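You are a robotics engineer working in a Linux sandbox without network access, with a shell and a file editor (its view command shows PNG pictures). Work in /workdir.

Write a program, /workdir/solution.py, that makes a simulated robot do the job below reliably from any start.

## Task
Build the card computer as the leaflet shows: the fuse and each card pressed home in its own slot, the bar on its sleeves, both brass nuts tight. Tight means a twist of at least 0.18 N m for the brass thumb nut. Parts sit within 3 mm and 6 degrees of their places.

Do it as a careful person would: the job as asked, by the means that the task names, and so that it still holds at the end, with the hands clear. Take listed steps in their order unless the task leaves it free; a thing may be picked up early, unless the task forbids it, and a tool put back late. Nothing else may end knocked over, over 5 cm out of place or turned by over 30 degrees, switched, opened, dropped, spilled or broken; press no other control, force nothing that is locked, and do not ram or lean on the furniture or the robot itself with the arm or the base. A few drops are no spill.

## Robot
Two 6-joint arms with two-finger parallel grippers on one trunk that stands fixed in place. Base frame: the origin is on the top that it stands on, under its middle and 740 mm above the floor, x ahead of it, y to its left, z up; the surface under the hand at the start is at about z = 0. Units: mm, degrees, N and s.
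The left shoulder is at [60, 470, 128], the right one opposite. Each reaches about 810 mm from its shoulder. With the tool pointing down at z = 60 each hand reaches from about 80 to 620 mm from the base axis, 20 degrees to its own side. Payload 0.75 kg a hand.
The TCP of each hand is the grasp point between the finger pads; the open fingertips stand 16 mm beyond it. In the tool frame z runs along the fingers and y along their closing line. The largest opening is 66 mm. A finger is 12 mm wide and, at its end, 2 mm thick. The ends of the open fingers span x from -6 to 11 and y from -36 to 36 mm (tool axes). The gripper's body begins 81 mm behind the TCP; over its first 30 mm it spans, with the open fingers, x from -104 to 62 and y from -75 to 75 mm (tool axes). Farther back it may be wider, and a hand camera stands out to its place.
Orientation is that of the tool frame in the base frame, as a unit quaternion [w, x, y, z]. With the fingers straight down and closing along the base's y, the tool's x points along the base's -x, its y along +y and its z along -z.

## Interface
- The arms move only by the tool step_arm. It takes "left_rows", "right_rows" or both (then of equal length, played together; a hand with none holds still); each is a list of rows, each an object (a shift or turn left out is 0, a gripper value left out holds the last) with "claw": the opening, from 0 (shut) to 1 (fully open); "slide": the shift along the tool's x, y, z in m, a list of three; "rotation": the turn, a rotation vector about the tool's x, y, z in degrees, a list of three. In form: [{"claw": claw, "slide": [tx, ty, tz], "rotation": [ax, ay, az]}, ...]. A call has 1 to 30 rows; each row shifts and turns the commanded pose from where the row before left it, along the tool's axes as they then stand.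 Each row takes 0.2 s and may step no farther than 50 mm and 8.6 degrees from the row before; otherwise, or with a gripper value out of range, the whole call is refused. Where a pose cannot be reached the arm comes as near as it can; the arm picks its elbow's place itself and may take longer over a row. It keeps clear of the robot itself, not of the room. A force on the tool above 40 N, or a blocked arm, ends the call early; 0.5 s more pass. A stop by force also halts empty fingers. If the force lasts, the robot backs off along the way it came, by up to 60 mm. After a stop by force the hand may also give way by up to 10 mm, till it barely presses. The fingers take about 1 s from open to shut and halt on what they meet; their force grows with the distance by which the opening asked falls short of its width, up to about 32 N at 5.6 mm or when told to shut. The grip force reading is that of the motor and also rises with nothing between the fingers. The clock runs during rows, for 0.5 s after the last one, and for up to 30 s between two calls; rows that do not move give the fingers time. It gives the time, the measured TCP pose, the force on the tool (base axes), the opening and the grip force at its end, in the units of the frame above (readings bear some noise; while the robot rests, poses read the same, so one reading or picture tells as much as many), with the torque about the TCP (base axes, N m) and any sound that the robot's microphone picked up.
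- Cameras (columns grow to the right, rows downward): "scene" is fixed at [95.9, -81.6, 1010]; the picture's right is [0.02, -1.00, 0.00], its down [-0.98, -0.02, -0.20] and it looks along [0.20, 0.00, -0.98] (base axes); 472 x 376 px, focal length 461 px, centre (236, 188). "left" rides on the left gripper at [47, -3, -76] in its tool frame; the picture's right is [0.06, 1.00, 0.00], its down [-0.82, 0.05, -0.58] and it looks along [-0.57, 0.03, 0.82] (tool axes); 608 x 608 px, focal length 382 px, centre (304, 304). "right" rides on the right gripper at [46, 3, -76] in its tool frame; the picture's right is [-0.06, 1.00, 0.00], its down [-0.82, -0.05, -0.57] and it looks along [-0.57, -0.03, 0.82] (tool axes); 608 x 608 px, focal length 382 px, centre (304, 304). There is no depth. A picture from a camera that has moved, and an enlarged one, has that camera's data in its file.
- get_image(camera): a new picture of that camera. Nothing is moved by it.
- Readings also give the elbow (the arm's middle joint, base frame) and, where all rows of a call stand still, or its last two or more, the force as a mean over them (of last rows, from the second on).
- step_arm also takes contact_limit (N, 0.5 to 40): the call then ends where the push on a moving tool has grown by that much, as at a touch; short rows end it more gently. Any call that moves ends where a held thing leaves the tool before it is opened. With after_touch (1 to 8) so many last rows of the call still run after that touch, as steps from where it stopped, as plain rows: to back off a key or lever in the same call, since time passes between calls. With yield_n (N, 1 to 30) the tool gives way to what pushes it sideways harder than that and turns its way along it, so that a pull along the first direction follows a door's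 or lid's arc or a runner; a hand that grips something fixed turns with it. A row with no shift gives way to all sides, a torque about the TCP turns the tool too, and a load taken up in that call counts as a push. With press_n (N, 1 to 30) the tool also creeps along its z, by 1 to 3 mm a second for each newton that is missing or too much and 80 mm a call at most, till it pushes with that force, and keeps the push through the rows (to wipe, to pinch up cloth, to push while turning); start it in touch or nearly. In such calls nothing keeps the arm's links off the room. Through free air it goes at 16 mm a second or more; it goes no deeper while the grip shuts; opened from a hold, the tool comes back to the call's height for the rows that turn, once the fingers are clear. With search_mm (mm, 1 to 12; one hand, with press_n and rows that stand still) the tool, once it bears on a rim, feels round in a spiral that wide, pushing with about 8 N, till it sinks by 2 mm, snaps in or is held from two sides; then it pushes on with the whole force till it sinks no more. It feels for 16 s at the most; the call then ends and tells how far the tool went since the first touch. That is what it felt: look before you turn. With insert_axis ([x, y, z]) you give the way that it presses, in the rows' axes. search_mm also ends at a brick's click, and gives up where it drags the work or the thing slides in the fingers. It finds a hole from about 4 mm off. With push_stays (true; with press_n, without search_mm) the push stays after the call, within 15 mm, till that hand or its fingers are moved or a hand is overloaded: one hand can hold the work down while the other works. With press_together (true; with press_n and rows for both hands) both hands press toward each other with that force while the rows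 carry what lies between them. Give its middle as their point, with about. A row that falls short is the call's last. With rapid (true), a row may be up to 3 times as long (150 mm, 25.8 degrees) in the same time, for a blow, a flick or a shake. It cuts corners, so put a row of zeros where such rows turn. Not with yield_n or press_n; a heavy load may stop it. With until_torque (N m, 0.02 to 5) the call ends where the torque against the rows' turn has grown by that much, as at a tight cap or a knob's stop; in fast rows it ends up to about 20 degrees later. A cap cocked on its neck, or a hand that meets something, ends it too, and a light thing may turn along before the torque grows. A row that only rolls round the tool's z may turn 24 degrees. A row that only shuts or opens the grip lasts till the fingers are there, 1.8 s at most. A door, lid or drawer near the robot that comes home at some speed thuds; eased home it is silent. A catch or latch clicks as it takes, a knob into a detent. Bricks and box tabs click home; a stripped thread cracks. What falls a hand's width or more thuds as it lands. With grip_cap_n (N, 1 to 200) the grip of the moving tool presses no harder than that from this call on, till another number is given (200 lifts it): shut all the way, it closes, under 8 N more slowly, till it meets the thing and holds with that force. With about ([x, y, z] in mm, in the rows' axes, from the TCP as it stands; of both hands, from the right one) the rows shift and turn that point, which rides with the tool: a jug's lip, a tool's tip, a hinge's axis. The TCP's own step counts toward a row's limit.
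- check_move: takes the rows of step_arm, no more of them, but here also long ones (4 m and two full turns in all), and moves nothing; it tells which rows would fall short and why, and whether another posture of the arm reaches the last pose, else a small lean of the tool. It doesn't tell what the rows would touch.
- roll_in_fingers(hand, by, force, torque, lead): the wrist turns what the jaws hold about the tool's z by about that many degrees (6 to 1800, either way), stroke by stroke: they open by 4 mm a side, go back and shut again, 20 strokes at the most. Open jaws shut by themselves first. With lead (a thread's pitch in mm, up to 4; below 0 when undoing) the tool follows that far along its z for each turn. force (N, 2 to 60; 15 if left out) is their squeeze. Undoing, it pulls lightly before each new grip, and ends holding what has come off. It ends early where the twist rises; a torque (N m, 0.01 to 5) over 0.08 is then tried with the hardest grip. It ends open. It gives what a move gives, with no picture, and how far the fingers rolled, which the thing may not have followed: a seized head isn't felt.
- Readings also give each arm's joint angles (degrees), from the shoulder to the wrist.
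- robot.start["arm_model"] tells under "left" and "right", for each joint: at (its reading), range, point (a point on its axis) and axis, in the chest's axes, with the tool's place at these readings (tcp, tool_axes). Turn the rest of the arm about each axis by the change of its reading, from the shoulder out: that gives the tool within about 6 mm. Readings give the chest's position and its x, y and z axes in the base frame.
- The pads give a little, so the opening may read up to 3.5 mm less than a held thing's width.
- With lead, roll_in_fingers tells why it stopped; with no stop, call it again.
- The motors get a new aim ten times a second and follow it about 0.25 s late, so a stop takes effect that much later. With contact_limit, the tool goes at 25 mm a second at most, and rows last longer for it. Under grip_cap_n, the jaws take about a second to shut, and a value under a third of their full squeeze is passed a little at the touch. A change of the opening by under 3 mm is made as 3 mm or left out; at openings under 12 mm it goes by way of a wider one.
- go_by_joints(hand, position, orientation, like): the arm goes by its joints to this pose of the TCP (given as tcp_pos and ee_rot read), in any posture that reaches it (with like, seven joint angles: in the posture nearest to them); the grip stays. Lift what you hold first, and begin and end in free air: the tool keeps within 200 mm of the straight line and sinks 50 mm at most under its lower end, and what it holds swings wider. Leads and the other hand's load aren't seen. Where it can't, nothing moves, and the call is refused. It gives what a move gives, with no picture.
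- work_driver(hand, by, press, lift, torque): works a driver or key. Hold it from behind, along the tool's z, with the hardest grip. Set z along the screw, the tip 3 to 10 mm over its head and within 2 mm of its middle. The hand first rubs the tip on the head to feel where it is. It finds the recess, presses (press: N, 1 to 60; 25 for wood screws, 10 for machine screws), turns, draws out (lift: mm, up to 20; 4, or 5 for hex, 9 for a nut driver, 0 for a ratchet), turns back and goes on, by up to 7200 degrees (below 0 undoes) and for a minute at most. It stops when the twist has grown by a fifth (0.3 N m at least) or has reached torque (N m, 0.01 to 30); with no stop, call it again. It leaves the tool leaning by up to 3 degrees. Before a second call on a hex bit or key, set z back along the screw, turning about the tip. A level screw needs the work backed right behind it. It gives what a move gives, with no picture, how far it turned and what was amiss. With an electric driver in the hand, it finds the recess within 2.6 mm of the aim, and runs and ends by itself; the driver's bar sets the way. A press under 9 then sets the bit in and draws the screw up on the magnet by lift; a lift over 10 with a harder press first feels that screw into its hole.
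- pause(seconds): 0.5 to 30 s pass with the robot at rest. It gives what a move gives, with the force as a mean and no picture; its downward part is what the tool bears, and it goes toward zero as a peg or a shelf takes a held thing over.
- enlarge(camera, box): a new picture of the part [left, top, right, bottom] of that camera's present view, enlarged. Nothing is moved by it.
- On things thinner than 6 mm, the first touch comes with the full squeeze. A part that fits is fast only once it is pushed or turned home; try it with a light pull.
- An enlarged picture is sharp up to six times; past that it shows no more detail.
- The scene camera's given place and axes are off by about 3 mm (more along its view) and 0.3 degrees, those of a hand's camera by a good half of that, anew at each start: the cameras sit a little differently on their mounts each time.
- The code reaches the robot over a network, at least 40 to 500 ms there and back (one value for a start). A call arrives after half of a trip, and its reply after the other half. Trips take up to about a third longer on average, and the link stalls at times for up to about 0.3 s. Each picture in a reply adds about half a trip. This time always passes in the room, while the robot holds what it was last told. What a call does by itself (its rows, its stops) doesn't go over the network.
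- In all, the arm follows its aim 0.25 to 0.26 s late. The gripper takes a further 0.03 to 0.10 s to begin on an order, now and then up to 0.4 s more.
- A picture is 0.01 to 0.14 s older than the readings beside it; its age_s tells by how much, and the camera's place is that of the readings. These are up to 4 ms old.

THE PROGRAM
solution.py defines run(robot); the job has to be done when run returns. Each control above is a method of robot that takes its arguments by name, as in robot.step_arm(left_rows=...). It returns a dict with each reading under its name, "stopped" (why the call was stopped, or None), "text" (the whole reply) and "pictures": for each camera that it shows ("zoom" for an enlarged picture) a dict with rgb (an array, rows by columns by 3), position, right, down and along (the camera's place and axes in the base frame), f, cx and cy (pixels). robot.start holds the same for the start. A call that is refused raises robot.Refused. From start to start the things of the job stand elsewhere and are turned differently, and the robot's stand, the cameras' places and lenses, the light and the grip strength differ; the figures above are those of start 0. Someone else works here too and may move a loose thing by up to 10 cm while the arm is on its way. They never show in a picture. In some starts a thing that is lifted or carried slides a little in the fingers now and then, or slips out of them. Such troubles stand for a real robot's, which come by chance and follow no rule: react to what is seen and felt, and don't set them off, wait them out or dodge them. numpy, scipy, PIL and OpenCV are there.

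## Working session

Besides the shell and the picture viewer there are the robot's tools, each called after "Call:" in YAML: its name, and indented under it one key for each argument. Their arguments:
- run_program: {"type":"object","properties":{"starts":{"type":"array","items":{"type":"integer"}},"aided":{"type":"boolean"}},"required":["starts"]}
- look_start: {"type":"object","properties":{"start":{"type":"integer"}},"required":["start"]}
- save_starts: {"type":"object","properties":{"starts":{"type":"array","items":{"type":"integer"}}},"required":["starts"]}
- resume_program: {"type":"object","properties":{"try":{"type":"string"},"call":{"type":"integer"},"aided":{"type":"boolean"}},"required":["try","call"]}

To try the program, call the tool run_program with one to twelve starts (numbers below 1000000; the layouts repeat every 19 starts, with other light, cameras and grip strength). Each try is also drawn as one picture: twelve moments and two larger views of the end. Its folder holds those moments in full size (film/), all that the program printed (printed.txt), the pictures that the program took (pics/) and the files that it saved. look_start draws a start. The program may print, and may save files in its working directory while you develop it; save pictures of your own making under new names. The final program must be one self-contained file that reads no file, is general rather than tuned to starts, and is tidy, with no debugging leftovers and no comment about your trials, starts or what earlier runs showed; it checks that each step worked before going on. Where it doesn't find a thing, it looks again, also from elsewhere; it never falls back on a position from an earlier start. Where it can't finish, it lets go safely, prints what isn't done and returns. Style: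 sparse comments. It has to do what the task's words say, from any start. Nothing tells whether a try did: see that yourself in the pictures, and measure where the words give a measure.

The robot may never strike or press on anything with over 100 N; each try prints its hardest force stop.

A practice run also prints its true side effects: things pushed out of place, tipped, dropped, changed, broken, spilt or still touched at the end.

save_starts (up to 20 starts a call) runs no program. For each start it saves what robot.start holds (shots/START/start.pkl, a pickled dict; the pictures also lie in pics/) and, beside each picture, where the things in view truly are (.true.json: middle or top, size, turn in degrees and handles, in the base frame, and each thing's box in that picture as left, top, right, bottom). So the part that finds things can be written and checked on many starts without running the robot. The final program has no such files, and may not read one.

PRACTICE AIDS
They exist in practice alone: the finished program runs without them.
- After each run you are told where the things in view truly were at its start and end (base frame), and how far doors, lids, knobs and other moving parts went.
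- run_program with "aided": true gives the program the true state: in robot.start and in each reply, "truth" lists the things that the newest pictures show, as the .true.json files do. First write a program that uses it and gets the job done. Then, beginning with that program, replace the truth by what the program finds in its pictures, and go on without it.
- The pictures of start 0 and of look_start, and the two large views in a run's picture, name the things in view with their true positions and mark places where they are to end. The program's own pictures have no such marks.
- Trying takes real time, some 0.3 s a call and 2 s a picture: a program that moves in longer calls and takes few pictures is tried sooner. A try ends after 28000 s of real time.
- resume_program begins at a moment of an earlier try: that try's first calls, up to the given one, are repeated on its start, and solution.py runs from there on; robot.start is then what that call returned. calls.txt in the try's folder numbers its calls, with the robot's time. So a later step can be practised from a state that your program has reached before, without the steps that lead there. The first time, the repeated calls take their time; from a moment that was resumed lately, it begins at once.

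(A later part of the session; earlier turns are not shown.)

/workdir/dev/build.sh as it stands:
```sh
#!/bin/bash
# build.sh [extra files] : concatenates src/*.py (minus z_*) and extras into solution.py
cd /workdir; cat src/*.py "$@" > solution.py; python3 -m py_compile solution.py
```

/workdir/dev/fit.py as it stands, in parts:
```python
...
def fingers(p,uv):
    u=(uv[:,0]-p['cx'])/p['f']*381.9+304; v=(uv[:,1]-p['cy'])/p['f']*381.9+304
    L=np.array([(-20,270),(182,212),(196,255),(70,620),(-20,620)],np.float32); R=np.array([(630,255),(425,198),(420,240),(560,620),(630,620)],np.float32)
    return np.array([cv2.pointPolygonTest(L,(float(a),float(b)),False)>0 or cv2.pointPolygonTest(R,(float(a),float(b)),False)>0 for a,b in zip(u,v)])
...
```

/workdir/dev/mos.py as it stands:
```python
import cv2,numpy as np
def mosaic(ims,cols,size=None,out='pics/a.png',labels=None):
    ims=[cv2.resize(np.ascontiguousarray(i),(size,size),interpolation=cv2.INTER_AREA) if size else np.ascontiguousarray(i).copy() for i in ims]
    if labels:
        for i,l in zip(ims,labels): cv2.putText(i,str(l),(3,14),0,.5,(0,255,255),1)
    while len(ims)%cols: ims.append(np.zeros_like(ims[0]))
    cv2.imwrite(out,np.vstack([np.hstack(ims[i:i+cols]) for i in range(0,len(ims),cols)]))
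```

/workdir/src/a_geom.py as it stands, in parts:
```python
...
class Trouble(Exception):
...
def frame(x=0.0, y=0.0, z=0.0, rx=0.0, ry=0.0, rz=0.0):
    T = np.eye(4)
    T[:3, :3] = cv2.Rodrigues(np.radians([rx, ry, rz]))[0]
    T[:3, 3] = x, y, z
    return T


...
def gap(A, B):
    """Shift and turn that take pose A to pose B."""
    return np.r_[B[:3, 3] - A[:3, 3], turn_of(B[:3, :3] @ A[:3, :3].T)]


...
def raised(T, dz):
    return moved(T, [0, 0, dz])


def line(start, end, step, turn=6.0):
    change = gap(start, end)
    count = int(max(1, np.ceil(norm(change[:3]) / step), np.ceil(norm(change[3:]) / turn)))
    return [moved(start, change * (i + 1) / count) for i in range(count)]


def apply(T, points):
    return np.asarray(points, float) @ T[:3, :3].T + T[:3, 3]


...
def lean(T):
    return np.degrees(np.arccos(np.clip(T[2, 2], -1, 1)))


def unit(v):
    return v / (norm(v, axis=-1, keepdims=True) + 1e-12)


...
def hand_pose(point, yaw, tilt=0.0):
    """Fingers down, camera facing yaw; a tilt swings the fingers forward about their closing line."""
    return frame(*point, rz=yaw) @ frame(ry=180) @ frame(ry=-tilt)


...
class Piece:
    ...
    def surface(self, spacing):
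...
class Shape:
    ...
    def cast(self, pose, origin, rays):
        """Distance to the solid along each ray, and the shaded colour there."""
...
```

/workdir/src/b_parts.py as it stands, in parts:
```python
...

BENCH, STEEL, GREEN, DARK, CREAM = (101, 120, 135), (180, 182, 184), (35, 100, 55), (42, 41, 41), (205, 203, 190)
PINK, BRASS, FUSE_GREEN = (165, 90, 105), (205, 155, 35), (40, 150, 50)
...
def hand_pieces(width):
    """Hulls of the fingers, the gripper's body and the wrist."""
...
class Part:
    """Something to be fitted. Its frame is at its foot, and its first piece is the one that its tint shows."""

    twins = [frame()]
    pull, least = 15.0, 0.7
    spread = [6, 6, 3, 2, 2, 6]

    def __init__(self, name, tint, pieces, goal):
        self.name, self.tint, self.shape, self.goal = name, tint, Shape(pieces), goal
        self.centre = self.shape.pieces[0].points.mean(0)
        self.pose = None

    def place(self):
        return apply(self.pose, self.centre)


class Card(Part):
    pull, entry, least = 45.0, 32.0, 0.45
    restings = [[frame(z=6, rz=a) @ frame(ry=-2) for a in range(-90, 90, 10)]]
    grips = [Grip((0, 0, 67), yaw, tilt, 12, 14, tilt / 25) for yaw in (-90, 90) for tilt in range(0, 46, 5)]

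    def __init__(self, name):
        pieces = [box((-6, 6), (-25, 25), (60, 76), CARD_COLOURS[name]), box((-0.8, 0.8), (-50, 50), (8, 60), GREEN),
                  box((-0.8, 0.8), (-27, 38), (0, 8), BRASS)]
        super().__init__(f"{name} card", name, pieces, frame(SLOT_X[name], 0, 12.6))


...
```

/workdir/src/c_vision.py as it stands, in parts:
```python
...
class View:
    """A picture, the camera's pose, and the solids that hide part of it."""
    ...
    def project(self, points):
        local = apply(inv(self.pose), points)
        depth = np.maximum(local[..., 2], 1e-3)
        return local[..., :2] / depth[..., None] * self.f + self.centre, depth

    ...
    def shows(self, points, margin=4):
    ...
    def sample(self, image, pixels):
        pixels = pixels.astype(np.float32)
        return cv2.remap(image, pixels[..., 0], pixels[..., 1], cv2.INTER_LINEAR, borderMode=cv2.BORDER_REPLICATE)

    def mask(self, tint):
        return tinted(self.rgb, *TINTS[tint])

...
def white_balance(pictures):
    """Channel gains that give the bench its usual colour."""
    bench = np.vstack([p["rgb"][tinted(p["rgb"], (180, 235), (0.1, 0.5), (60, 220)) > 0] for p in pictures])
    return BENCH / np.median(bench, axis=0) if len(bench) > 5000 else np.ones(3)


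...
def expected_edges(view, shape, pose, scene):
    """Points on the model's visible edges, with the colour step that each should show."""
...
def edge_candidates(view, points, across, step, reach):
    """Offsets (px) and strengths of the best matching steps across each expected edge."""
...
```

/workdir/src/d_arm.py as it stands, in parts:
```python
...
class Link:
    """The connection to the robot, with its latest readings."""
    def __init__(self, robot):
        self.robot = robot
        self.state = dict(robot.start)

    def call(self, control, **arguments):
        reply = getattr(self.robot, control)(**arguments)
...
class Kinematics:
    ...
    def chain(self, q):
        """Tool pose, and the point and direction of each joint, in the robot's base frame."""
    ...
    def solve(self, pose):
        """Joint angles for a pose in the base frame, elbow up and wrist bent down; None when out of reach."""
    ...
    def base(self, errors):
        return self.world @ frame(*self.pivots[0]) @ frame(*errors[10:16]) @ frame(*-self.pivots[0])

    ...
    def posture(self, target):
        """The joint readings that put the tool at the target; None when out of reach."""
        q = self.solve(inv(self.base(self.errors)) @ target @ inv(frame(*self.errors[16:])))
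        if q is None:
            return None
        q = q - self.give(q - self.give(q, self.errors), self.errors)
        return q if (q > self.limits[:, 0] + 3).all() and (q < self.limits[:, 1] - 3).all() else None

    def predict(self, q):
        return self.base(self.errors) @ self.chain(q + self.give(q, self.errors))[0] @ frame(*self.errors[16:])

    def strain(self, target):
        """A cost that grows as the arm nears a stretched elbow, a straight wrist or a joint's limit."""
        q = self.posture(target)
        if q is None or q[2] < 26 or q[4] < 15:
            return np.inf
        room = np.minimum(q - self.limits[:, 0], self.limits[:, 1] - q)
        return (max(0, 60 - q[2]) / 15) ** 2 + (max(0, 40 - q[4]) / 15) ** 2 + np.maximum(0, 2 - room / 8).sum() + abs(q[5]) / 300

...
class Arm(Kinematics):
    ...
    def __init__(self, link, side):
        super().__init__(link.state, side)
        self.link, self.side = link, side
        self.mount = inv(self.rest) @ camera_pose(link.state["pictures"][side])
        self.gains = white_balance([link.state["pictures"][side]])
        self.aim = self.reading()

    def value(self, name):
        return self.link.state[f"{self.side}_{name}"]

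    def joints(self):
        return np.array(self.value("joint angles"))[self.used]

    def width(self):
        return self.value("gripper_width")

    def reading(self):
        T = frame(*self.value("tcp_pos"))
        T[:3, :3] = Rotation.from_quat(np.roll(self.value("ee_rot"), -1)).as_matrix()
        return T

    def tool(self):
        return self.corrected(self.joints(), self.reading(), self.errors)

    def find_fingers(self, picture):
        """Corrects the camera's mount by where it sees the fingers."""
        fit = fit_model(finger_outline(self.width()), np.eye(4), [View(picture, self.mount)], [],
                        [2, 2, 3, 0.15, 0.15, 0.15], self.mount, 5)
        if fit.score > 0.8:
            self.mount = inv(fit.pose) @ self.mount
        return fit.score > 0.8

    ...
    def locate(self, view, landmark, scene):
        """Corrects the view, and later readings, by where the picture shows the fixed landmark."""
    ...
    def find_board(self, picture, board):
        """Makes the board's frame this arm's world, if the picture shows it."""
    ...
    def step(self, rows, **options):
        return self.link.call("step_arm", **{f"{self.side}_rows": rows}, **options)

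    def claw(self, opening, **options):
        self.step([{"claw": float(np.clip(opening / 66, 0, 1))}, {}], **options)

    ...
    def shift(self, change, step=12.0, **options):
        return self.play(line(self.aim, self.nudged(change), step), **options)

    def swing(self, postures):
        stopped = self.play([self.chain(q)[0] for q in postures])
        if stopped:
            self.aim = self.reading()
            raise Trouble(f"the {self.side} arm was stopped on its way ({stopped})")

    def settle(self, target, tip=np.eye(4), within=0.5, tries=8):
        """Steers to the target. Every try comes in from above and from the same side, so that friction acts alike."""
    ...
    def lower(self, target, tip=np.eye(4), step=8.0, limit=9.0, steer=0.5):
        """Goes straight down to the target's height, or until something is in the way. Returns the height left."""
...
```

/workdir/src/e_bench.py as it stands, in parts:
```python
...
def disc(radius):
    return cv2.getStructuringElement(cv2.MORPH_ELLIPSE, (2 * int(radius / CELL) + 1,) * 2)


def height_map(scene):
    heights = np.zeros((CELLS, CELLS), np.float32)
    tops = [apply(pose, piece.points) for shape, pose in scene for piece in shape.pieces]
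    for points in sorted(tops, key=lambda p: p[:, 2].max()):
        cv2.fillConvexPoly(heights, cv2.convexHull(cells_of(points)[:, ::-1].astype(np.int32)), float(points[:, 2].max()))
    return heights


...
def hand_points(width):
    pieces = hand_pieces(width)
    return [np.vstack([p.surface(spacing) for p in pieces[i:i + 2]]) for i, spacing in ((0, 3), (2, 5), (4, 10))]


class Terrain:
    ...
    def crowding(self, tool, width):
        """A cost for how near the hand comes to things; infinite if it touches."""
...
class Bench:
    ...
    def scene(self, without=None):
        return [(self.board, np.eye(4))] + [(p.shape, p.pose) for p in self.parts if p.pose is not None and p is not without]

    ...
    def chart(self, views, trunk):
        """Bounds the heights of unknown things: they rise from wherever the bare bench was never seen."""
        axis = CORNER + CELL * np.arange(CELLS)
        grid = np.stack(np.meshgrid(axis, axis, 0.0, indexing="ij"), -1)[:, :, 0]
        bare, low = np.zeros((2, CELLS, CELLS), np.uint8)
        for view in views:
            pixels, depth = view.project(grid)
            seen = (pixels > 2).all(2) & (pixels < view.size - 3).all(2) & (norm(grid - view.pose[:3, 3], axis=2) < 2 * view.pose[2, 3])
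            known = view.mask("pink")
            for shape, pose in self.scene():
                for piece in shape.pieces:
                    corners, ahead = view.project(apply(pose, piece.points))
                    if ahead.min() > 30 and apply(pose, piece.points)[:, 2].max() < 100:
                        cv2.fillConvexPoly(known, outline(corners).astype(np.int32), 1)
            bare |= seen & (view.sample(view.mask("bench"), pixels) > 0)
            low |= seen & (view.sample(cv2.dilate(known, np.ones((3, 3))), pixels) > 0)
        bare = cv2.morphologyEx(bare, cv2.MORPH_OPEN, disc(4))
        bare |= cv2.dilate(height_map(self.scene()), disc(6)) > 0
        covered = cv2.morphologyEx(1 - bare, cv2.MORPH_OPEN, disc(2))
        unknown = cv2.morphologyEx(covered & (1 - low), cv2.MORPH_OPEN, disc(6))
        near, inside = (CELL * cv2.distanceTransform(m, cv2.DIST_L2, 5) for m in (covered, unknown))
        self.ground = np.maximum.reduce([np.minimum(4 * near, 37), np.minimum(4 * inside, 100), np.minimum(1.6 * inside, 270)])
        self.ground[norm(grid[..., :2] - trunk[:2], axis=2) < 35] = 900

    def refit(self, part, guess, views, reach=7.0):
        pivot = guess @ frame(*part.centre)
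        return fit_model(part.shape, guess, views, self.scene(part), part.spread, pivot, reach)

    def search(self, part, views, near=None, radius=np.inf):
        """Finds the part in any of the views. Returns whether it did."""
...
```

View /workdir/pics/a.png

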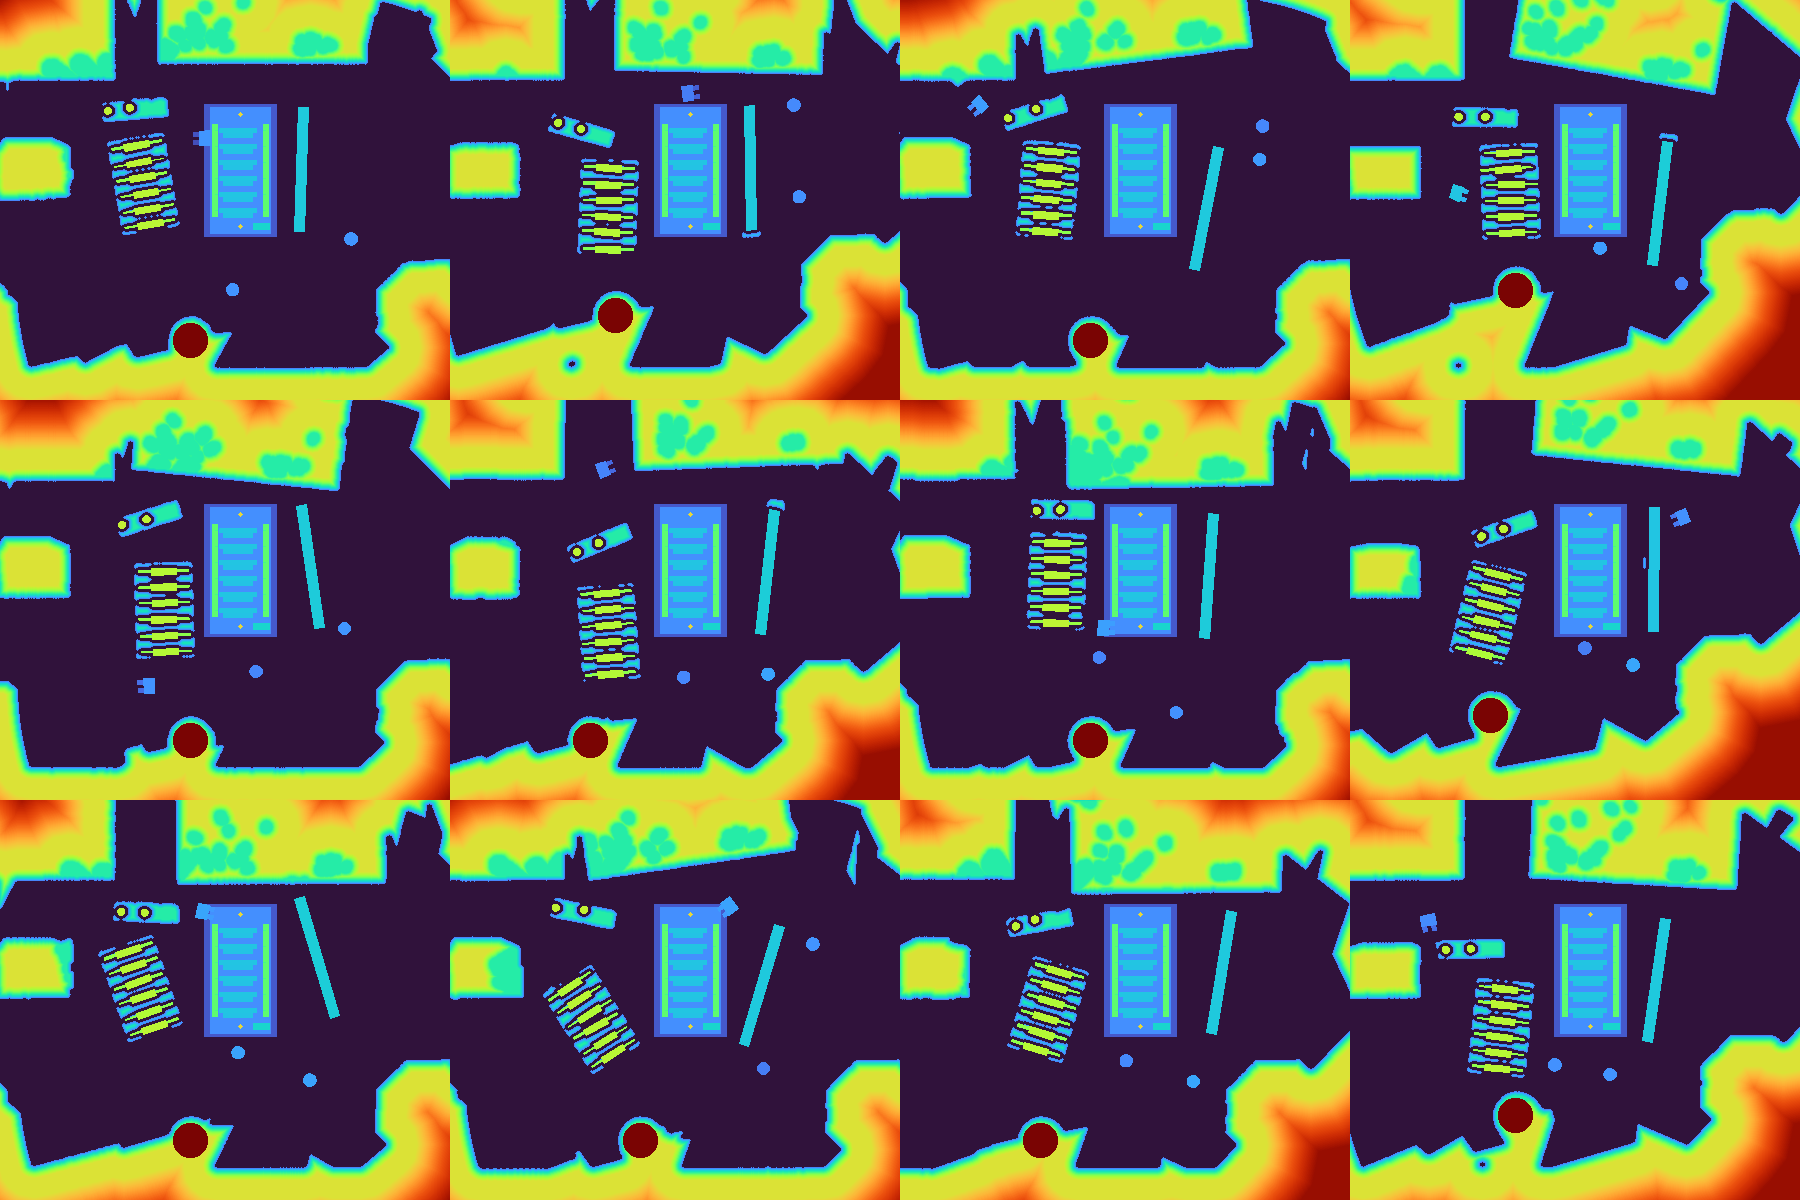

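```bash
cd /workdir; python3 - <<'E'
s=open('src/e_bench.py').read()
a=s.index('            known = view.mask("pink")'); b=s.index('        covered = cv2.morph')
s=s[:a]+'''            bare |= seen & (view.sample(view.mask("bench"), pixels) > 0)
            low |= seen & (view.sample(cv2.morphologyEx(view.mask("pink"), cv2.MORPH_OPEN, np.ones((5, 5))), pixels) > 0)
        standing = [(p.shape, p.pose) for p in self.parts if p.pose is not None and p.place()[2] > 32]
        lying = [thing for thing in self.scene() if all(thing[0] is not shape for shape, _ in standing)]
        bare = cv2.morphologyEx(bare, cv2.MORPH_OPEN, disc(4)) | (cv2.dilate(height_map(lying), disc(6)) > 0)
        low = (low & (cv2.dilate(height_map(self.scene()[1:]), disc(50)) > 0)) | (cv2.dilate(height_map(standing), disc(14)) > 0)
'''+s[b:]
open('src/e_bench.py','w').write(s)
s=open('src/b_parts.py').read()
s=s.replace("(35, 100, 55)","(35, 100, 60)")
open('src/b_parts.py','w').write(s)
E
cat > src/f_job.py <<'E'


# ---------------------------------------------------------------- the job

# Hand poses in the robot's base frame: x, y, z, yaw, tilt.
PARKING = {"left": (190, 400, 290, -50, 0), "right": (190, -430, 290, 50, 0)}
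SURVEY = {"left": [(210, 30, 270, -40, 0), (290, 130, 270, -75, 0), (170, 160, 270, -70, -8), (170, 300, 270, -45, -8),
                   (330, 400, 270, -75, -5)],
          "right": [(130, -230, 270, 10, -5), (130, -200, 270, 80, 0), (270, -130, 270, 45, 0), (320, -290, 270, 80, 5),
                    (290, -430, 270, 70, -8), (140, -400, 270, 45, -8)]}


def eased(count):
    s = np.arange(1, count + 1) / count
    return s * s * (3 - 2 * s)


class Job:
    def __init__(self, robot):
        self.link = Link(robot)
        self.arms = [Arm(self.link, side) for side in ("right", "left")]
        self.bench = Bench()

    def other(self, arm):
        return self.arms[arm is self.arms[0]]

    # ------------------------------------------------------------ getting about

    def sweep(self, arm, *postures, pace=28.0):
        """Moves through the postures, joint by joint."""
        path, q = [], arm.solve(arm.aim)
        q = arm.joints() if q is None else q
        for end in postures:
            length = norm(arm.chain(end)[0][:3, 3] - arm.chain(q)[0][:3, 3])
            count = int(1.5 * max(length / pace, np.abs(end - q).max() / 6)) + 1
            path += [q + (end - q) * s for s in eased(count)]
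            q = end
        arm.swing(path)

    def travel(self, arm, target, load=None):
        """Goes up, across and down to the target, as low as leaves room under the hand and its load."""
        terrain, start, routes = self.bench.terrain(load), arm.tool(), []
        points = hand_points(round(arm.width())) + ([apply(load.held, load.surface)] if load else [])
        for level in np.arange(0, 260, 20) + max(start[2, 3], target[2, 3]):
            corners = [raised(T, level - T[2, 3]) for T in (start, target)]
            corners = [next((q for dz in range(0, 200, 20) if (q := arm.posture(raised(T, -dz))) is not None and q[2] > 22), None)
                       for T in corners]
            if corners[0] is None or corners[1] is None:
                continue
            path = [arm.predict(corners[0] + (corners[1] - corners[0]) * s) for s in np.linspace(0, 1, 30)]
            direct = norm(gap(start, target)) < 25
            depth = max(terrain.depth(apply(T, group), 4 if direct else 20) for T in path for group in points) + (0 if direct else 15)
            routes.append((max(depth, 0), level, corners))
            if depth <= 0:
                break
        end = arm.posture(target)
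        if end is None or not routes or min(routes)[0] > 12:
            raise Trouble(f"no clear way for the {arm.side} arm")
        level, corners = min(routes)[1:]
        rise = arm.predict(corners[0])[2, 3] - start[2, 3]
        if rise > 5:
            arm.shift([0, 0, rise], 20)
        self.sweep(arm, corners[1], end)
        arm.parked = False

    def park(self, arm):
        if not arm.parked:
            x, y, z, yaw, tilt = PARKING[arm.side]
            self.travel(arm, arm.base(arm.errors) @ hand_pose((x, y, z), yaw, tilt))
            arm.parked = True

    # ------------------------------------------------------------ looking

    def look(self, arm, at=None, span=240.0, load=None):
        """A view from the hand's camera, enlarged round a point if one is given, and located by the board if it shows."""
        window = None
        if at is not None:
            whole = arm.view(self.link.start_pictures[arm.side])
            pixel, depth = whole.project(at)
            half = float(np.clip(whole.f * span / depth / 2, 51, 300))
            corner = np.clip(pixel - half, 0, whole.size - 2 * half)
            window = [int(v) for v in np.r_[corner, corner + 2 * half]]
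        view = arm.view(self.link.picture(arm.side, window))
        other = self.other(arm)
        view.blinds.append((Shape(hand_pieces(other.width())), inv(view.pose) @ other.tool()))
        view.located = arm.locate(view, self.bench.board, self.bench.scene()[1:])
        return view

    def survey(self):
        """Finds the board with each camera, then the parts and the things that stand in the way."""
        views = []
        for arm in self.arms:
            x, y, z, yaw, tilt = PARKING[arm.side]
            self.sweep(arm, arm.solve(raised(arm.reading(), max(0, 290 - arm.reading()[2, 3]))), arm.solve(hand_pose((x, y, z), yaw, tilt)))
        for arm in self.arms:
            shots = []
            for x, y, z, yaw, tilt in SURVEY[arm.side] + [PARKING[arm.side]]:
                self.sweep(arm, arm.solve(hand_pose((x, y, z), yaw, tilt)), pace=38)
                shots.append((self.link.picture(arm.side), dict(self.link.state)))
            arm.parked = True
            arm.gains = white_balance([picture for picture, _ in shots])
            if not any(arm.find_fingers(picture) for picture, _ in shots):
                raise Trouble(f"the {arm.side} camera doesn't show its fingers")
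            if not any(arm.find_board(picture, self.bench.board) for picture in self.replay(shots)):
                raise Trouble(f"the {arm.side} camera doesn't show the computer")
            for picture in self.replay(shots):
                arm.locate(arm.view(picture), self.bench.board, [])
            views += [arm.view(picture) for picture in self.replay(shots)]
        for part in self.bench.parts:
            self.bench.search(part, views)
        self.bench.chart(views, self.arms[0].base(self.arms[0].errors)[:3, 3])

    def replay(self, shots):
        """Yields earlier pictures, each with the readings put back to what they were then."""
        now = self.link.state
        try:
            for picture, self.link.state in shots:
                yield picture
        finally:
            self.link.state = now

    def watch(self, arm, part):
        """Brings the other hand's camera to where it has a clear sight of the part."""
        watcher, terrain, spots = self.other(arm), self.bench.terrain(), []
        point = apply(part.pose, part.tip)
        side = 1 if watcher.side == "left" else -1
        hand = np.vstack([apply(arm.tool(), g[::8]) for g in hand_points(round(arm.width()))]
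                         + [np.linspace(*apply(arm.base(arm.errors), arm.chain(arm.joints())[1][[2, 4]]), 12)])
        hiding = self.bench.scene(part) + [(Shape(hand_pieces(arm.width())), arm.tool())]
        marks = apply(part.pose, part.surface[::len(part.surface) // 40 + 1])
        for bearing, distance, height in itertools.product(range(60, 151, 15), (210, 260, 320), (110, 160)):
            offset = apply(frame(rz=side * bearing), [distance, 0, height])
            pose = hand_pose(point + offset, side * bearing + 180, np.degrees(np.arctan2(distance + 20, height + 40)) - 32)
            cost = watcher.strain(pose) + abs(bearing - 120) / 60 + distance / 100
            if cost < np.inf:
                own = np.vstack([apply(pose, g[::8]) for g in hand_points(66)])
                if terrain.depth(own, 20) < -20 and norm(own[:, None] - hand, axis=2).min() > 70:
                    eye = (pose @ watcher.mount)[:3, 3]
                    hidden = np.min([shape.cast(T, eye, unit(marks - eye))[0] for shape, T in hiding], 0) < norm(marks - eye, axis=1) - 3
                    spots.append((cost + 6 * hidden.mean(), pose))
        if spots:
            self.travel(watcher, min(spots, key=lambda s: s[0])[1])
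        return bool(spots)

    def sight(self, arm, part):
        """Views of the part from the working hand and, if it is watching, from the other."""
        watcher = self.other(arm)
        views = [self.look(arm)]
        if not watcher.parked:
            views.append(self.look(watcher, part.place(), part.span))
        return [view for view in views if view.located]

    # ------------------------------------------------------------ picking up

    def plan(self, part, goals):
        """The cheapest arm, grip and goal pose for taking the part from where it is."""
        terrain, known, plans = self.bench.terrain(part), {}, []

        def cost(arm, pose, width, rise):
            key = arm.side, width, rise, pose.round(1).tobytes()
            if key not in known:
                known[key] = np.inf if pose[2, 2] > -0.2 else arm.strain(pose)
                if known[key] < np.inf:
                    known[key] += terrain.crowding(pose, width) + arm.strain(raised(pose, rise))
            return known[key]

        for arm, grip in itertools.product(self.arms, part.grips):
            taking = grip.cost + cost(arm, part.pose @ grip.pose, grip.opening, part.pull + 25)
            if taking < np.inf:
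                plans += [(taking + cost(arm, goal @ grip.pose, grip.width + 8, part.entry + 30), arm, grip, goal) for goal in goals]
        return min(plans, key=lambda p: p[0], default=(np.inf, None, None, None))

    def fetch(self, part):
        """Picks the part up. Returns the arm that holds it, and the pose that it is to get."""
        for _ in range(6):
            cost, arm, grip, goal = self.plan(part, [part.goal @ twin for twin in part.twins])
            if cost == np.inf:
                raise Trouble(f"the {part.name} is out of reach")
            self.park(self.other(arm))
            self.travel(arm, raised(part.pose @ grip.pose @ frame(z=-22), 26))
            arm.claw(66)
            view, expected = self.look(arm), part.pose
            fit = self.bench.refit(part, part.pose, [view], 12)
            if fit.score > part.least:
                part.pose = self.bench.refit(part, fit.pose, [view], 3).pose
            elif not self.bench.search(part, [view], part.place(), 130):
                raise Trouble(f"the {part.name} is not where it was")
            if norm(gap(expected, part.pose)) > 14:
                continue
            target = part.pose @ grip.pose
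            arm.claw(grip.opening)
            arm.settle(raised(target, 22), within=1.0, tries=4)
            arm.lower(target)
            arm.claw(0)
            part.held = inv(arm.tool()) @ part.pose
            if -4 < arm.width() - grip.width < 2:
                for _ in range(3):
                    arm.shift([0, 0, part.pull / 3 + 3], 6)
                return arm, grip, goal
            arm.claw(grip.opening)
            arm.shift([0, 0, 40])
        raise Trouble(f"the {part.name} could not be picked up")

    # ------------------------------------------------------------ fitting

    def align(self, arm, part, goal):
        """Brings the held part over its place, and measures how it sits in the fingers."""
        self.travel(arm, raised(goal, part.entry + part.hover) @ inv(part.held), part)
        part.pose = arm.tool() @ part.held
        self.watch(arm, part)
        views = self.sight(arm, part)
        part.pose = arm.tool() @ part.held
        fit = fit_model(part.shape, part.pose, views, self.bench.scene(part), [2, 2, 2, 4, 4, 4], arm.tool() @ frame(z=11), 8)
        if fit.score < part.least:
            raise Trouble(f"the {part.name} doesn't show in the hand")
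        part.held = inv(arm.tool()) @ fit.pose
        arm.settle(raised(goal, part.entry + 4) @ inv(part.held), part.held @ frame(*part.tip))

    def release(self, arm, grip):
        arm.claw(grip.width + 10)
        arm.shift([0, 0, 40])
E
python3 - <<'E'
s=open('/workdir/src/b_parts.py').read()
s=s.replace("    pull, least = 15.0, 0.7\n","    pull, hover, span, least = 15.0, 14.0, 170.0, 0.7\n    tip = (0, 0, 0)\n")
s=s.replace("    pull, entry, least = 45.0, 32.0, 0.45\n","    pull, entry, hover, span, least = 45.0, 32.0, 36.0, 240.0, 0.45\n    tip = (0, 0, 8)\n")
s=s.replace("        self.pose = None\n","        self.surface = np.vstack([piece.surface(6) for piece in pieces])\n        self.pose = self.held = None\n")
open('/workdir/src/b_parts.py','w').write(s)
s=open('/workdir/src/d_arm.py').read()
s=s.replace("        self.state = dict(robot.start)\n","        self.state = dict(robot.start)\n        self.start_pictures = robot.start[\"pictures\"]\n")
s=s.replace("        self.aim = self.reading()\n\n    def value","        self.aim = self.reading()\n        self.parked = False\n\n    def value")
open('/workdir/src/d_arm.py','w').write(s)
E
cat > dev/trace.py <<'E'


import pickle,os,time,traceback
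np.set_printoptions(precision=1,suppress=True,linewidth=200)
_L=open('log.txt','w'); _N={'calls':0,'t':0,'im':0}
def vec(T): return gap(np.eye(4),T)
def log(*a): print('[%d %.0fs]'%(_N['calls'],_N['t']),*[('%.2f'%x if isinstance(x,(float,np.floating)) else x) for x in a],file=_L,flush=True)
def overlay(view,shape,T,scene):
    im=np.ascontiguousarray((255*(view.rgb[:,:,::-1]/255)**.8).astype(np.uint8))
    e,_,P,ac,st=expected_edges(view,shape,T,list(scene))
    if len(e):
        fo,s=edge_candidates(view,P,ac,st,1.2); px,d=view.project(P); good=((abs(fo)<np.maximum(.45*view.f/d,1.3)[:,None])&(s>.15)).any(1)
        for q,a,g in zip(px,ac,good):
            t=a[::-1]*[1,-1]*1.2; cv2.line(im,tuple(np.round((q-t)*16).astype(int)),tuple(np.round((q+t)*16).astype(int)),(0,255,255) if g else (255,0,255),1,cv2.LINE_AA,4)
    return im
_call=Link.call
def _c(self,control,**k):
    r=_call(self,control,**k); _N['calls']+=1; _N['t']=r.get('time',_N['t'])
    if r.get('stopped'): log('   STOP',r['stopped'][:130])
    snd=[l for l in r.get('text','').split('\n') if any(w in l.lower() for w in('sound','click','thud','crack','felt','rolled','sank','short'))]
    if snd: log('   TEXT',' | '.join(snd)[:400])
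    return r
Link.call=_c
_fit=fit_model; _N['quiet']=0
def fit_model(shape,guess,views,scene,spread,pivot=None,reach=6.0):
    f=_fit(shape,guess,views,scene,spread,pivot,reach)
    if not _N['quiet'] and 0<len(shape.pieces)<12 and len(shape.edges)>6:
        _N['im']+=1; n='f%03d'%_N['im']; log('  fit',n,f.score,f.count,'moved',gap(guess,f.pose),'at',vec(f.pose))
        if views: cv2.imwrite(n+'.jpg',np.hstack([overlay(v,shape,f.pose,scene) for v in views]))
        pickle.dump(([(cv2.imencode('.png',v.rgb)[1],v.f,v.centre,v.pose,v.blinds) for v in views],shape,guess,scene,spread,pivot,reach,f.pose),open(n+'.pkl','wb'))
    return f
def _wrap(cls,name,pre=None,post=None,quiet=False):
    g=getattr(cls,name,None)
    if g is None: return
    def w(self,*a,**k):
        if pre: pre(self,*a,**k)
        _N['quiet']+=quiet
        try: r=g(self,*a,**k)
        except Trouble as e:
            if not getattr(e,'seen',0): log('TROUBLE in',name,e); e.seen=1
            raise
        finally: _N['quiet']-=quiet
        if post: post(self,r,*a,**k)
        return r
    setattr(cls,name,w)
def _miss(s,target,tip=np.eye(4),*a,**k): return gap(s.tool()@tip,target@tip)
def _c0(s,*a,**k): _N['c0']=_N['calls']
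_wrap(Arm,'settle',_c0,lambda s,r,*a,**k:log('  settle',r,_N['calls']-_N['c0'],_miss(s,*a,**k)))
_wrap(Arm,'lower',_c0,lambda s,r,*a,**k:log('  lower',_N['calls']-_N['c0'],_miss(s,*a,**k),'F',np.array(s.value('wrist_force'))))
_wrap(Arm,'claw',None,lambda s,r,o,**k:log('  claw',o,s.width(),s.value('finger_force')) if o<1 else 0)
_wrap(Arm,'locate',lambda s,v,*a:_N.__setitem__('b',v.pose),lambda s,r,v,*a:0 if _N['quiet'] else log('  locate',s.side,r,vec(v.pose@inv(_N['b']))))
_wrap(Bench,'search',None,lambda s,r,p,*a,**k:log('  search',p.name,r,vec(p.pose) if r else ''),True)
_wrap(Job,'survey',None,None,True)
_wrap(Job,'plan',None,lambda s,r,p,*a,**k:log(' plan',p.name,r[0],*([r[1].side,'pick',r[1].posture(p.pose@r[2].pose),'put',r[1].posture(r[3]@r[2].pose),'lean',180-lean(r[3]@r[2].pose)] if r[0]<np.inf else [])))
_wrap(Job,'travel')
_wrap(Job,'watch',None,lambda s,r,a,p,*b:log('  watch',r,s.other(a).tool()[:3,3]))
_wrap(Job,'fetch',lambda s,p,*a,**k:log('FETCH',p.name))
_wrap(Job,'align',lambda s,a,p,*b,**k:log('ALIGN',p.name))
def snap(job,name):
    r=job.link.robot; job.link.robot=None; pickle.dump((job,dict(_N)),open(f'job_{name}.pkl','wb')); job.link.robot=r; log('SNAP',name)
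def unsnap(robot,path):
    job,n=pickle.load(open('/workdir/runs/'+path,'rb')); job.link.robot=robot; job.link.state.update({k:v for k,v in robot.start.items() if k!='pictures'}); return job
E
cat > dev/e8.py <<'E'
def run(robot):
  try:
    job=Job(robot); job.survey()
    for part in job.bench.parts[:3]:
        arm,grip,goal=job.fetch(part); job.align(arm,part,goal); tip=part.held@frame(*part.tip)
        def see(n):
            part.pose=arm.tool()@part.held; log(n,vec(part.pose)); f=job.bench.refit(part,part.pose,job.sight(arm,part),5); return f
        see('settled')
        arm.lower(goal@inv(part.held),tip); see('lowered')
        for F in (15,28):
            r=arm.step([{}]*8,press_n=F,insert_axis=(-arm.tool()[2,:3]).tolist()); log(F,r['text'][-300:].replace('\n',' | '),arm.value('wrist_force')); arm.aim=arm.reading(); see('pressed')
        part.pose=see('again').pose; job.release(arm,grip); part.pose=job.bench.refit(part,part.pose,job.sight(arm,part),5).pose
  except Exception: log(traceback.format_exc())
E
dev/build.sh dev/trace.py dev/e8.py
```

```text
(no output)
```

Call:
run_program:
  starts: [1]

```text
start 1: the program ran to its end; ended at 77 s after 32 calls; force stops 0; side effects: none; picture: runs/013_start1/film.png
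truly, at the start (base frame, mm): holding bar middle [282.0, -267.0, 18.0], turned -89.0 degrees; spacer sleeve middle [382.0, 119.0, 46.0], turned 74.0 degrees; spacer sleeve middle [369.0, 74.0, 46.0], turned 74.0 degrees; processor card middle [231.0, 17.0, 44.0], turned -92.0 degrees; memory card middle [135.0, 20.0, 44.0], turned -92.0 degrees; program card middle [295.0, 14.0, 44.0], turned -92.0 degrees; video card middle [167.0, 19.0, 44.0], turned -92.0 degrees; sound card middle [263.0, 15.0, 44.0], turned -92.0 degrees; serial card middle [199.0, 18.0, 44.0], turned -92.0 degrees; green blade fuse middle [444.0, -149.0, 4.0], turned -174.0 degrees; brass thumb nut middle [420.0, -356.0, 7.0], turned 129.0 degrees; brass thumb nut middle [236.0, -366.0, 7.0], turned 38.0 degrees; black thumb nut middle [285.0, 321.0, 79.0], turned -90.0 degrees; red scrap tray middle [355.0, 432.0, 14.0], turned -90.0 degrees; pink bar rest middle [282.0, -267.0, 7.0], turned -89.0 degrees; burnt regulator module middle [240.0, 412.0, 29.0], turned -90.0 degrees
truly, at the end (base frame, mm): holding bar middle [282.0, -267.0, 18.0], turned -89.0 degrees; spacer sleeve middle [382.0, 119.0, 46.0], turned 74.0 degrees; spacer sleeve middle [369.0, 74.0, 46.0], turned 74.0 degrees; processor card middle [231.0, 17.0, 44.0], turned -92.0 degrees; memory card middle [135.0, 20.0, 44.0], turned -92.0 degrees; program card middle [295.0, 14.0, 44.0], turned -92.0 degrees; video card middle [167.0, 19.0, 44.0], turned -92.0 degrees; sound card middle [263.0, 15.0, 44.0], turned -92.0 degrees; serial card middle [199.0, 18.0, 44.0], turned -92.0 degrees; green blade fuse middle [444.0, -149.0, 4.0], turned -174.0 degrees; brass thumb nut middle [420.0, -356.0, 7.0], turned 129.0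 degrees; brass thumb nut middle [236.0, -366.0, 7.0], turned 38.0 degrees; pink card holder middle [216.0, 17.0, 18.0], turned -92.0 degrees; black thumb nut middle [285.0, 205.0, 79.0], turned -90.0 degrees; pink peg holder middle [368.0, 70.0, 13.0], turned -106.0 degrees; black thumb nut middle [285.0, 321.0, 79.0], turned -90.0 degrees
```

```bash
cd /workdir; cat $(ls -d runs/* | tail -1)/log.txt | cut -c1-420
```

```text
[28 58s]   search video card True [-121.1  167.1    9.4   -0.2   -2.3   -1.7]
[28 58s]   search sound card True [-24.4 159.3   4.8  -2.1  -2.   -2. ]
[28 58s]   search serial card True [-91.  169.6   5.6   3.4  -0.3  -1.3]
[28 58s]   search processor card True [-58.1 167.5   6.    2.5  -1.1  -1.2]
[28 58s]   search memory card True [-153.1  167.8    6.7    0.3   -1.8   -1.6]
[28 58s]   search program card True [  8.6 166.6   2.2   1.7  -3.2  -2.4]
[28 58s]   search fuse True [154.7  -5.6   4.1 -73.7  66.4  74.8]
[28 58s]   search sleeve True [ 93.1 266.2   4.5   0.   -0.2  -0. ]
[28 58s]   search sleeve True [ 80.6 213.8   7.    0.2  -0.1   0. ]
[28 58s]   search bar True [  -8.  -119.6   13.8    0.2    0.3    0.8]
[28 58s]   search nut True [ -53.2 -219.2    1.8   -1.    -0.4    0. ]
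[28 58s]   search nut True [ 130.7 -206.7   -4.2   -0.2    0.3    0. ]
[28 58s] FETCH video card
[28 58s]  plan video card 2.31 right pick [78.4 32.7 69.3 -2.8 79.4 -8.6] put [ 52.6  14.9  97.1  -0.4  69.6 -36.6] lean 0.00
[32 77s]   locate right False [-0.  0.  0. -0.  0. -0.]
[32 77s]   fit f001 0.86 92 moved [-3.7 -0.1 -2.   2.3  2.8 -1.3] at [-124.9  167.     7.5    2.1    0.5   -3. ]
[32 77s] Traceback (most recent call last):
  File "solution.py", line 1190, in run
    arm,grip,goal=job.fetch(part); job.align(arm,part,goal); tip=part.held@frame(*part.tip)
                  ~~~~~~~~~^^^^^^
  File "solution.py", line 1161, in w
    try: r=g(self,*a,**k)
           ~^^^^^^^^^^^^^
  File "solution.py", line 1085, in fetch
    fit = self.bench.refit(part, part.pose, [view], 12)
  File "solution.py", line 882, in refit
    return fit_model(part.shape, guess, views, self.scene(part), part.spread, pivot, reach)
  File "solution.py", line 1153, in fit_model
    pickle.dump(([(cv2.imencode('.png',v.rgb)[1],v.f,v.centre,v.pose,v.blinds) for v in views],shape,guess,scene,spread,pivot,reach,f.pose),open(n+'.pkl','wb'))
    ~~~~~~~~~~~^^^^^^^^^^^^^^^^^^^^^^^^^^^^^^^^^^^^^^^^^^^^^^^^^^^^^^^^^^^^^^^^^^^^^^^^^^^^^^^^^^^^^^^^^^^^^^^^^^^^^^^^^^^^^^^^^^^^^^^^^^^^^^^^^^^^^^^^^^^^^^^^^
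_pickle.PicklingError: Can't pickle <class '<run_path>.Shape'>: import of module '<run_path>' failed
```

```bash
cd /workdir; cat >> dev/trace.py <<'E'
import sys,types
_M=types.ModuleType(__name__); _M.__dict__.update(globals())
_dump=pickle.dump; _load=pickle.load
class _P:
    @staticmethod
    def dump(o,f): sys.modules[__name__]=_M; _dump(o,f)
    @staticmethod
    def load(f): sys.modules[__name__]=_M; return _load(f)
pickle=_P
E
cat >> dev/lib.py <<'E'
import types
_M=types.ModuleType('<run_path>'); _M.__dict__.update(globals()); sys.modules['<run_path>']=_M
def loadfit(path):
    V,shape,guess,scene,spread,pivot,reach,pose=pickle.load(open('/workdir/runs/'+path+'.pkl','rb'))
    return [View(dict(rgb=cv2.imdecode(r,1),f=f,cx=c[0]+.5,cy=c[1]+.5),T,B) for r,f,c,T,B in V],shape,guess,scene,spread,pivot,reach,pose
E
cat > dev/last.sh <<'E'
#!/bin/bash
# last.sh [from-line] : log of the newest run
cat $(ls -dt /workdir/runs/* | head -1)/log.txt | grep -v '  search' | tail -n +${1:-1} | cut -c1-${2:-260} | sed 's/  */ /g'
E
chmod +x dev/last.sh; wc -l src/*; dev/build.sh dev/trace.py dev/e8.py
```

```text
  151 src/a_geom.py
  152 src/b_parts.py
  234 src/c_vision.py
  258 src/d_arm.py
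  107 src/e_bench.py
  221 src/f_job.py
 1123 total
```

Call:
run_program:
  starts: [1]

```text
start 1: the program ran to its end; ended at 142 s after 75 calls; force stops 0; side effects: none; picture: runs/014_start1/film.png
truly, at the start (base frame, mm): holding bar middle [282.0, -267.0, 18.0], turned -89.0 degrees; spacer sleeve middle [382.0, 119.0, 46.0], turned 74.0 degrees; spacer sleeve middle [369.0, 74.0, 46.0], turned 74.0 degrees; processor card middle [231.0, 17.0, 44.0], turned -92.0 degrees; memory card middle [135.0, 20.0, 44.0], turned -92.0 degrees; program card middle [295.0, 14.0, 44.0], turned -92.0 degrees; video card middle [167.0, 19.0, 44.0], turned -92.0 degrees; sound card middle [263.0, 15.0, 44.0], turned -92.0 degrees; serial card middle [199.0, 18.0, 44.0], turned -92.0 degrees; green blade fuse middle [444.0, -149.0, 4.0], turned -174.0 degrees; brass thumb nut middle [420.0, -356.0, 7.0], turned 129.0 degrees; brass thumb nut middle [236.0, -366.0, 7.0], turned 38.0 degrees; black thumb nut middle [285.0, 321.0, 79.0], turned -90.0 degrees; red scrap tray middle [355.0, 432.0, 14.0], turned -90.0 degrees; pink bar rest middle [282.0, -267.0, 7.0], turned -89.0 degrees; burnt regulator module middle [240.0, 412.0, 29.0], turned -90.0 degrees
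truly, at the end (base frame, mm): holding bar middle [282.0, -267.0, 18.0], turned -89.0 degrees; spacer sleeve middle [382.0, 119.0, 46.0], turned 74.0 degrees; spacer sleeve middle [369.0, 74.0, 46.0], turned 74.0 degrees; processor card middle [228.0, 12.0, 44.0], turned -92.0 degrees; memory card middle [132.0, 16.0, 44.0], turned -92.0 degrees; program card middle [292.0, 10.0, 44.0], turned -92.0 degrees; video card middle [313.0, -147.0, 68.0], turned -92.0 degrees; sound card middle [260.0, 11.0, 44.0], turned -92.0 degrees; serial card middle [196.0, 14.0, 44.0], turned -92.0 degrees; green blade fuse middle [444.0, -149.0, 4.0], turned -174.0 degrees; brass thumb nut middle [420.0, -356.0, 7.0], turned 129.0 degrees; brass thumb nut middle [236.0, -366.0, 7.0], turned 38.0 degrees; pink bar rest middle [282.0, -267.0, 7.0], turned -89.0 degrees; pink card holder middle [213.0, 13.0, 18.0], turned -92.0 degrees; black thumb nut middle [285.0, 205.0, 79.0], turned -90.0 degrees; pink peg holder middle [368.0, 70.0, 13.0], turned -106.0 degrees
```

```bash
cd /workdir; dev/last.sh 1 420
```

```text
[28 58s] FETCH video card
[28 58s] plan video card 8.42 right pick [78. 35.3 65.8 -2.2 84.1 -8.9] put [ 52.6 14.9 97.1 -0.5 69.6 -36.5] lean 0.00
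[32 76s] locate right False [ 0. 0. -0. -0. 0. 0.]
[32 76s] fit f001 0.78 96 moved [-2.1 9.8 0.6 6.1 1.3 -1. ] at [-125.2 168.8 4.8 2.3 0.6 -3. ]
[32 76s] fit f002 0.81 97 moved [-0.3 1.4 0.3 1.7 0.2 0.1] at [-125.5 170.2 5.2 4. 0.9 -2.9]
[32 76s] plan video card 2.53 right pick [ 76.3 26.5 80.9 2.4 65.7 -10.9] put [ 51. 12.4 100.8 3.1 64.5 -39.7] lean 5.00
[36 81s] locate right False [-0. 0. 0. 0. -0. 0.]
[36 81s] fit f003 0.86 91 moved [-0.6 -4.8 5.1 -0.6 0.5 -0.2] at [-126.2 165.4 10.2 3.3 1.4 -3.1]
[36 81s] fit f004 0.83 92 moved [-0.1 -1.1 0.9 -0.5 0.1 -0.1] at [-126.3 164.3 11.2 2.8 1.5 -3.2]
[41 93s] settle True 4 [ 0.2 -0.3 -0.6 -0.2 -0.1 -0. ]
[45 98s] lower 4 [-0.4 -0.4 -0.1 -0.2 -0.1 0.1] F [0.8 0.5 2. ]
[46 100s] claw 0 10.90 32.70
[49 105s] ALIGN video card
[52 116s] watch True [-88.3 180.1 233.2]
[53 116s] locate right True [ 0.2 0.3 -0.4 0. -0. 0.1]
[54 116s] locate left True [-0.3 -0.7 0.3 -0.1 -0. -0.1]
[54 116s] fit f005 0.55 253 moved [ 0.5 2.8 -2.5 3. -0.7 3.6] at [15.8 2.6 72.8 2.2 -0.3 3.5]
[57 124s] settle True 3 [-0.2 -0. 0.2 -0.2 -0. 0.3]
[57 124s] settled [16.2 0. 48.4 0.2 0. -0.3]
[58 124s] locate right True [ 0.4 -0. -0.2 0. -0.1 0. ]
[59 124s] locate left True [ 0.2 0. 0. 0. -0.1 0. ]
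[59 124s] fit f006 0.53 258 moved [-0.6 3.9 -0.4 2.6 -0.5 -0. ] at [15.6 3.9 48. 2.8 -0.5 -0.4]
[60 127s] STOP stopped in row 4 (right hand): the force on the tool changed by as much as was asked; the commanded pose now lies on the row's lin
[61 128s] lower 2 [ -0.6 1.6 -33.3 -0.4 0.2 0.3] F [-0.4 0.3 -0.3]
[61 128s] lowered [16.6 -1.6 45.9 0.4 -0.2 -0.3]
[62 128s] locate right True [-0.1 0.2 -0.2 0.1 -0. -0. ]
[63 128s] locate left True [-0.3 0.3 -0.3 0. 0. 0. ]
[63 128s] fit f007 0.50 250 moved [-1.2 5.6 0.5 4.8 -0.7 0.8] at [15.4 4. 46.3 5.1 -0.8 0.4]
[64 132s] 15 10.9 | right_finger_force: 32.8 | right_joint angles: [51.0, 11.3, 0.0, 96.1, 1.7, 71.5, -34.7] | right_elbow: [133.9, -378.9, 411.1] | right joints allow a turn about the tool's z of: [210.0, -140.0] | chest position: [-0.1, -0.2, 127.8] | chest axes: [[1.0, 0.0, 0.0001], [0.0, 1.0, 0.0], [-0.0001, 0.0, 1.0]] [0.1, -2.9, 15.4]
[64 132s] pressed [18.9 -0.6 40.9 1.2 -0.7 -0.4]
[65 132s] locate right True [ 0. 0.1 -0.1 0.1 -0.1 0. ]
[66 132s] locate left True [-0.3 0.1 -0.2 0. 0. 0. ]
[66 132s] fit f008 0.48 244 moved [ 0.5 9.4 -0.4 4.7 -0.3 -1.1] at [19.4 8.8 40.5 5.9 -1. -1.5]
[67 135s] 28 ight_finger_force: 32.6 | right_joint angles: [50.3, 11.0, 0.0, 98.5, 0.8, 69.4, -35.6] | right_elbow: [134.0, -380.9, 411.0] | right joints allow a turn about the tool's z of: [210.0, -140.0] | chest position: [-0.1, -0.2, 127.8] | chest axes: [[1.0, 0.0, 0.0002], [0.0, 1.0, -0.0001], [-0.0002, 0.0001, 1.0]] [-4.5, -18.9, 25.1]
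[67 135s] pressed [ 23. -11. 31. 0.5 -1.4 -0.1]
[68 135s] locate right True [ 0.3 0.3 -0.5 0.1 -0.1 0. ]
[69 135s] locate left True [-0.2 0. -0.1 0. 0. -0. ]
[69 135s] fit f009 0.31 249 moved [-0.5 0.3 -2.2 2.1 1. -0.2] at [ 22.5 -10.7 28.8 2.7 -0.4 -0.3]
[69 135s] again [ 23. -10.9 31. 0.6 -1.4 -0.1]
[70 135s] locate right True [ 0.3 0. -0.6 0. -0.1 0. ]
[71 135s] locate left True [-0.2 -0. -0. -0. 0. -0. ]
[71 135s] fit f010 0.33 260 moved [-0.8 5.9 1.1 3. 1.9 -1.7] at [22.2 -5. 32. 3.6 0.4 -1.8]
[74 141s] locate right True [ 0. 0.2 0.1 0. -0. -0. ]
[75 141s] locate left True [-0.1 -0. -0. 0. 0. -0. ]
[75 141s] fit f011 0.42 249 moved [ 0.8 2. -0.9 2.7 -1.6 -1. ] at [23.1 -3. 31.2 6.3 -1.1 -2.7]
[75 141s] FETCH sound card
[75 141s] plan sound card inf
[75 141s] TROUBLE in fetch the sound card is out of reach
[75 141s] Traceback (most recent call last):
 File "solution.py", line 1199, in run
 arm,grip,goal=job.fetch(part); job.align(arm,part,goal); tip=part.held@frame(*part.tip)
 ~~~~~~~~~^^^^^^
 File "solution.py", line 1161, in w
 try: r=g(self,*a,**k)
 ~^^^^^^^^^^^^^
 File "solution.py", line 1080, in fetch
 raise Trouble(f"the {part.name} is out of reach")
<run_path>.Trouble: the sound card is out of reach
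```

```bash
cd /workdir; cat > dev/show.py <<'E'
import sys,cv2,numpy as np,glob,os
run=sys.argv[1]; run=max(glob.glob('/workdir/runs/*'),key=os.path.getmtime) if run=='.' else glob.glob('/workdir/runs/'+run+'*')[0]
cols,size=int(sys.argv[2]),int(sys.argv[3]); ims=[];lab=[]
for n in sys.argv[4:]:
    im=cv2.imread(f'{run}/f{int(n):03d}.jpg') if n.isdigit() else cv2.imread(sorted(glob.glob(f'{run}/{n}*'))[0])
    for k in range(0,im.shape[1],608) if n.isdigit() else [0]: ims.append(im[:,k:k+608] if n.isdigit() else im); lab.append(n)
from mos import mosaic
mosaic(ims,cols,size,out='/workdir/pics/a.png',labels=lab)
E
python3 dev/show.py . 3 560 4 5 6 8 | true; python3 dev/show.py . 3 560 4 5 7 1
```

```text
(no output)
```

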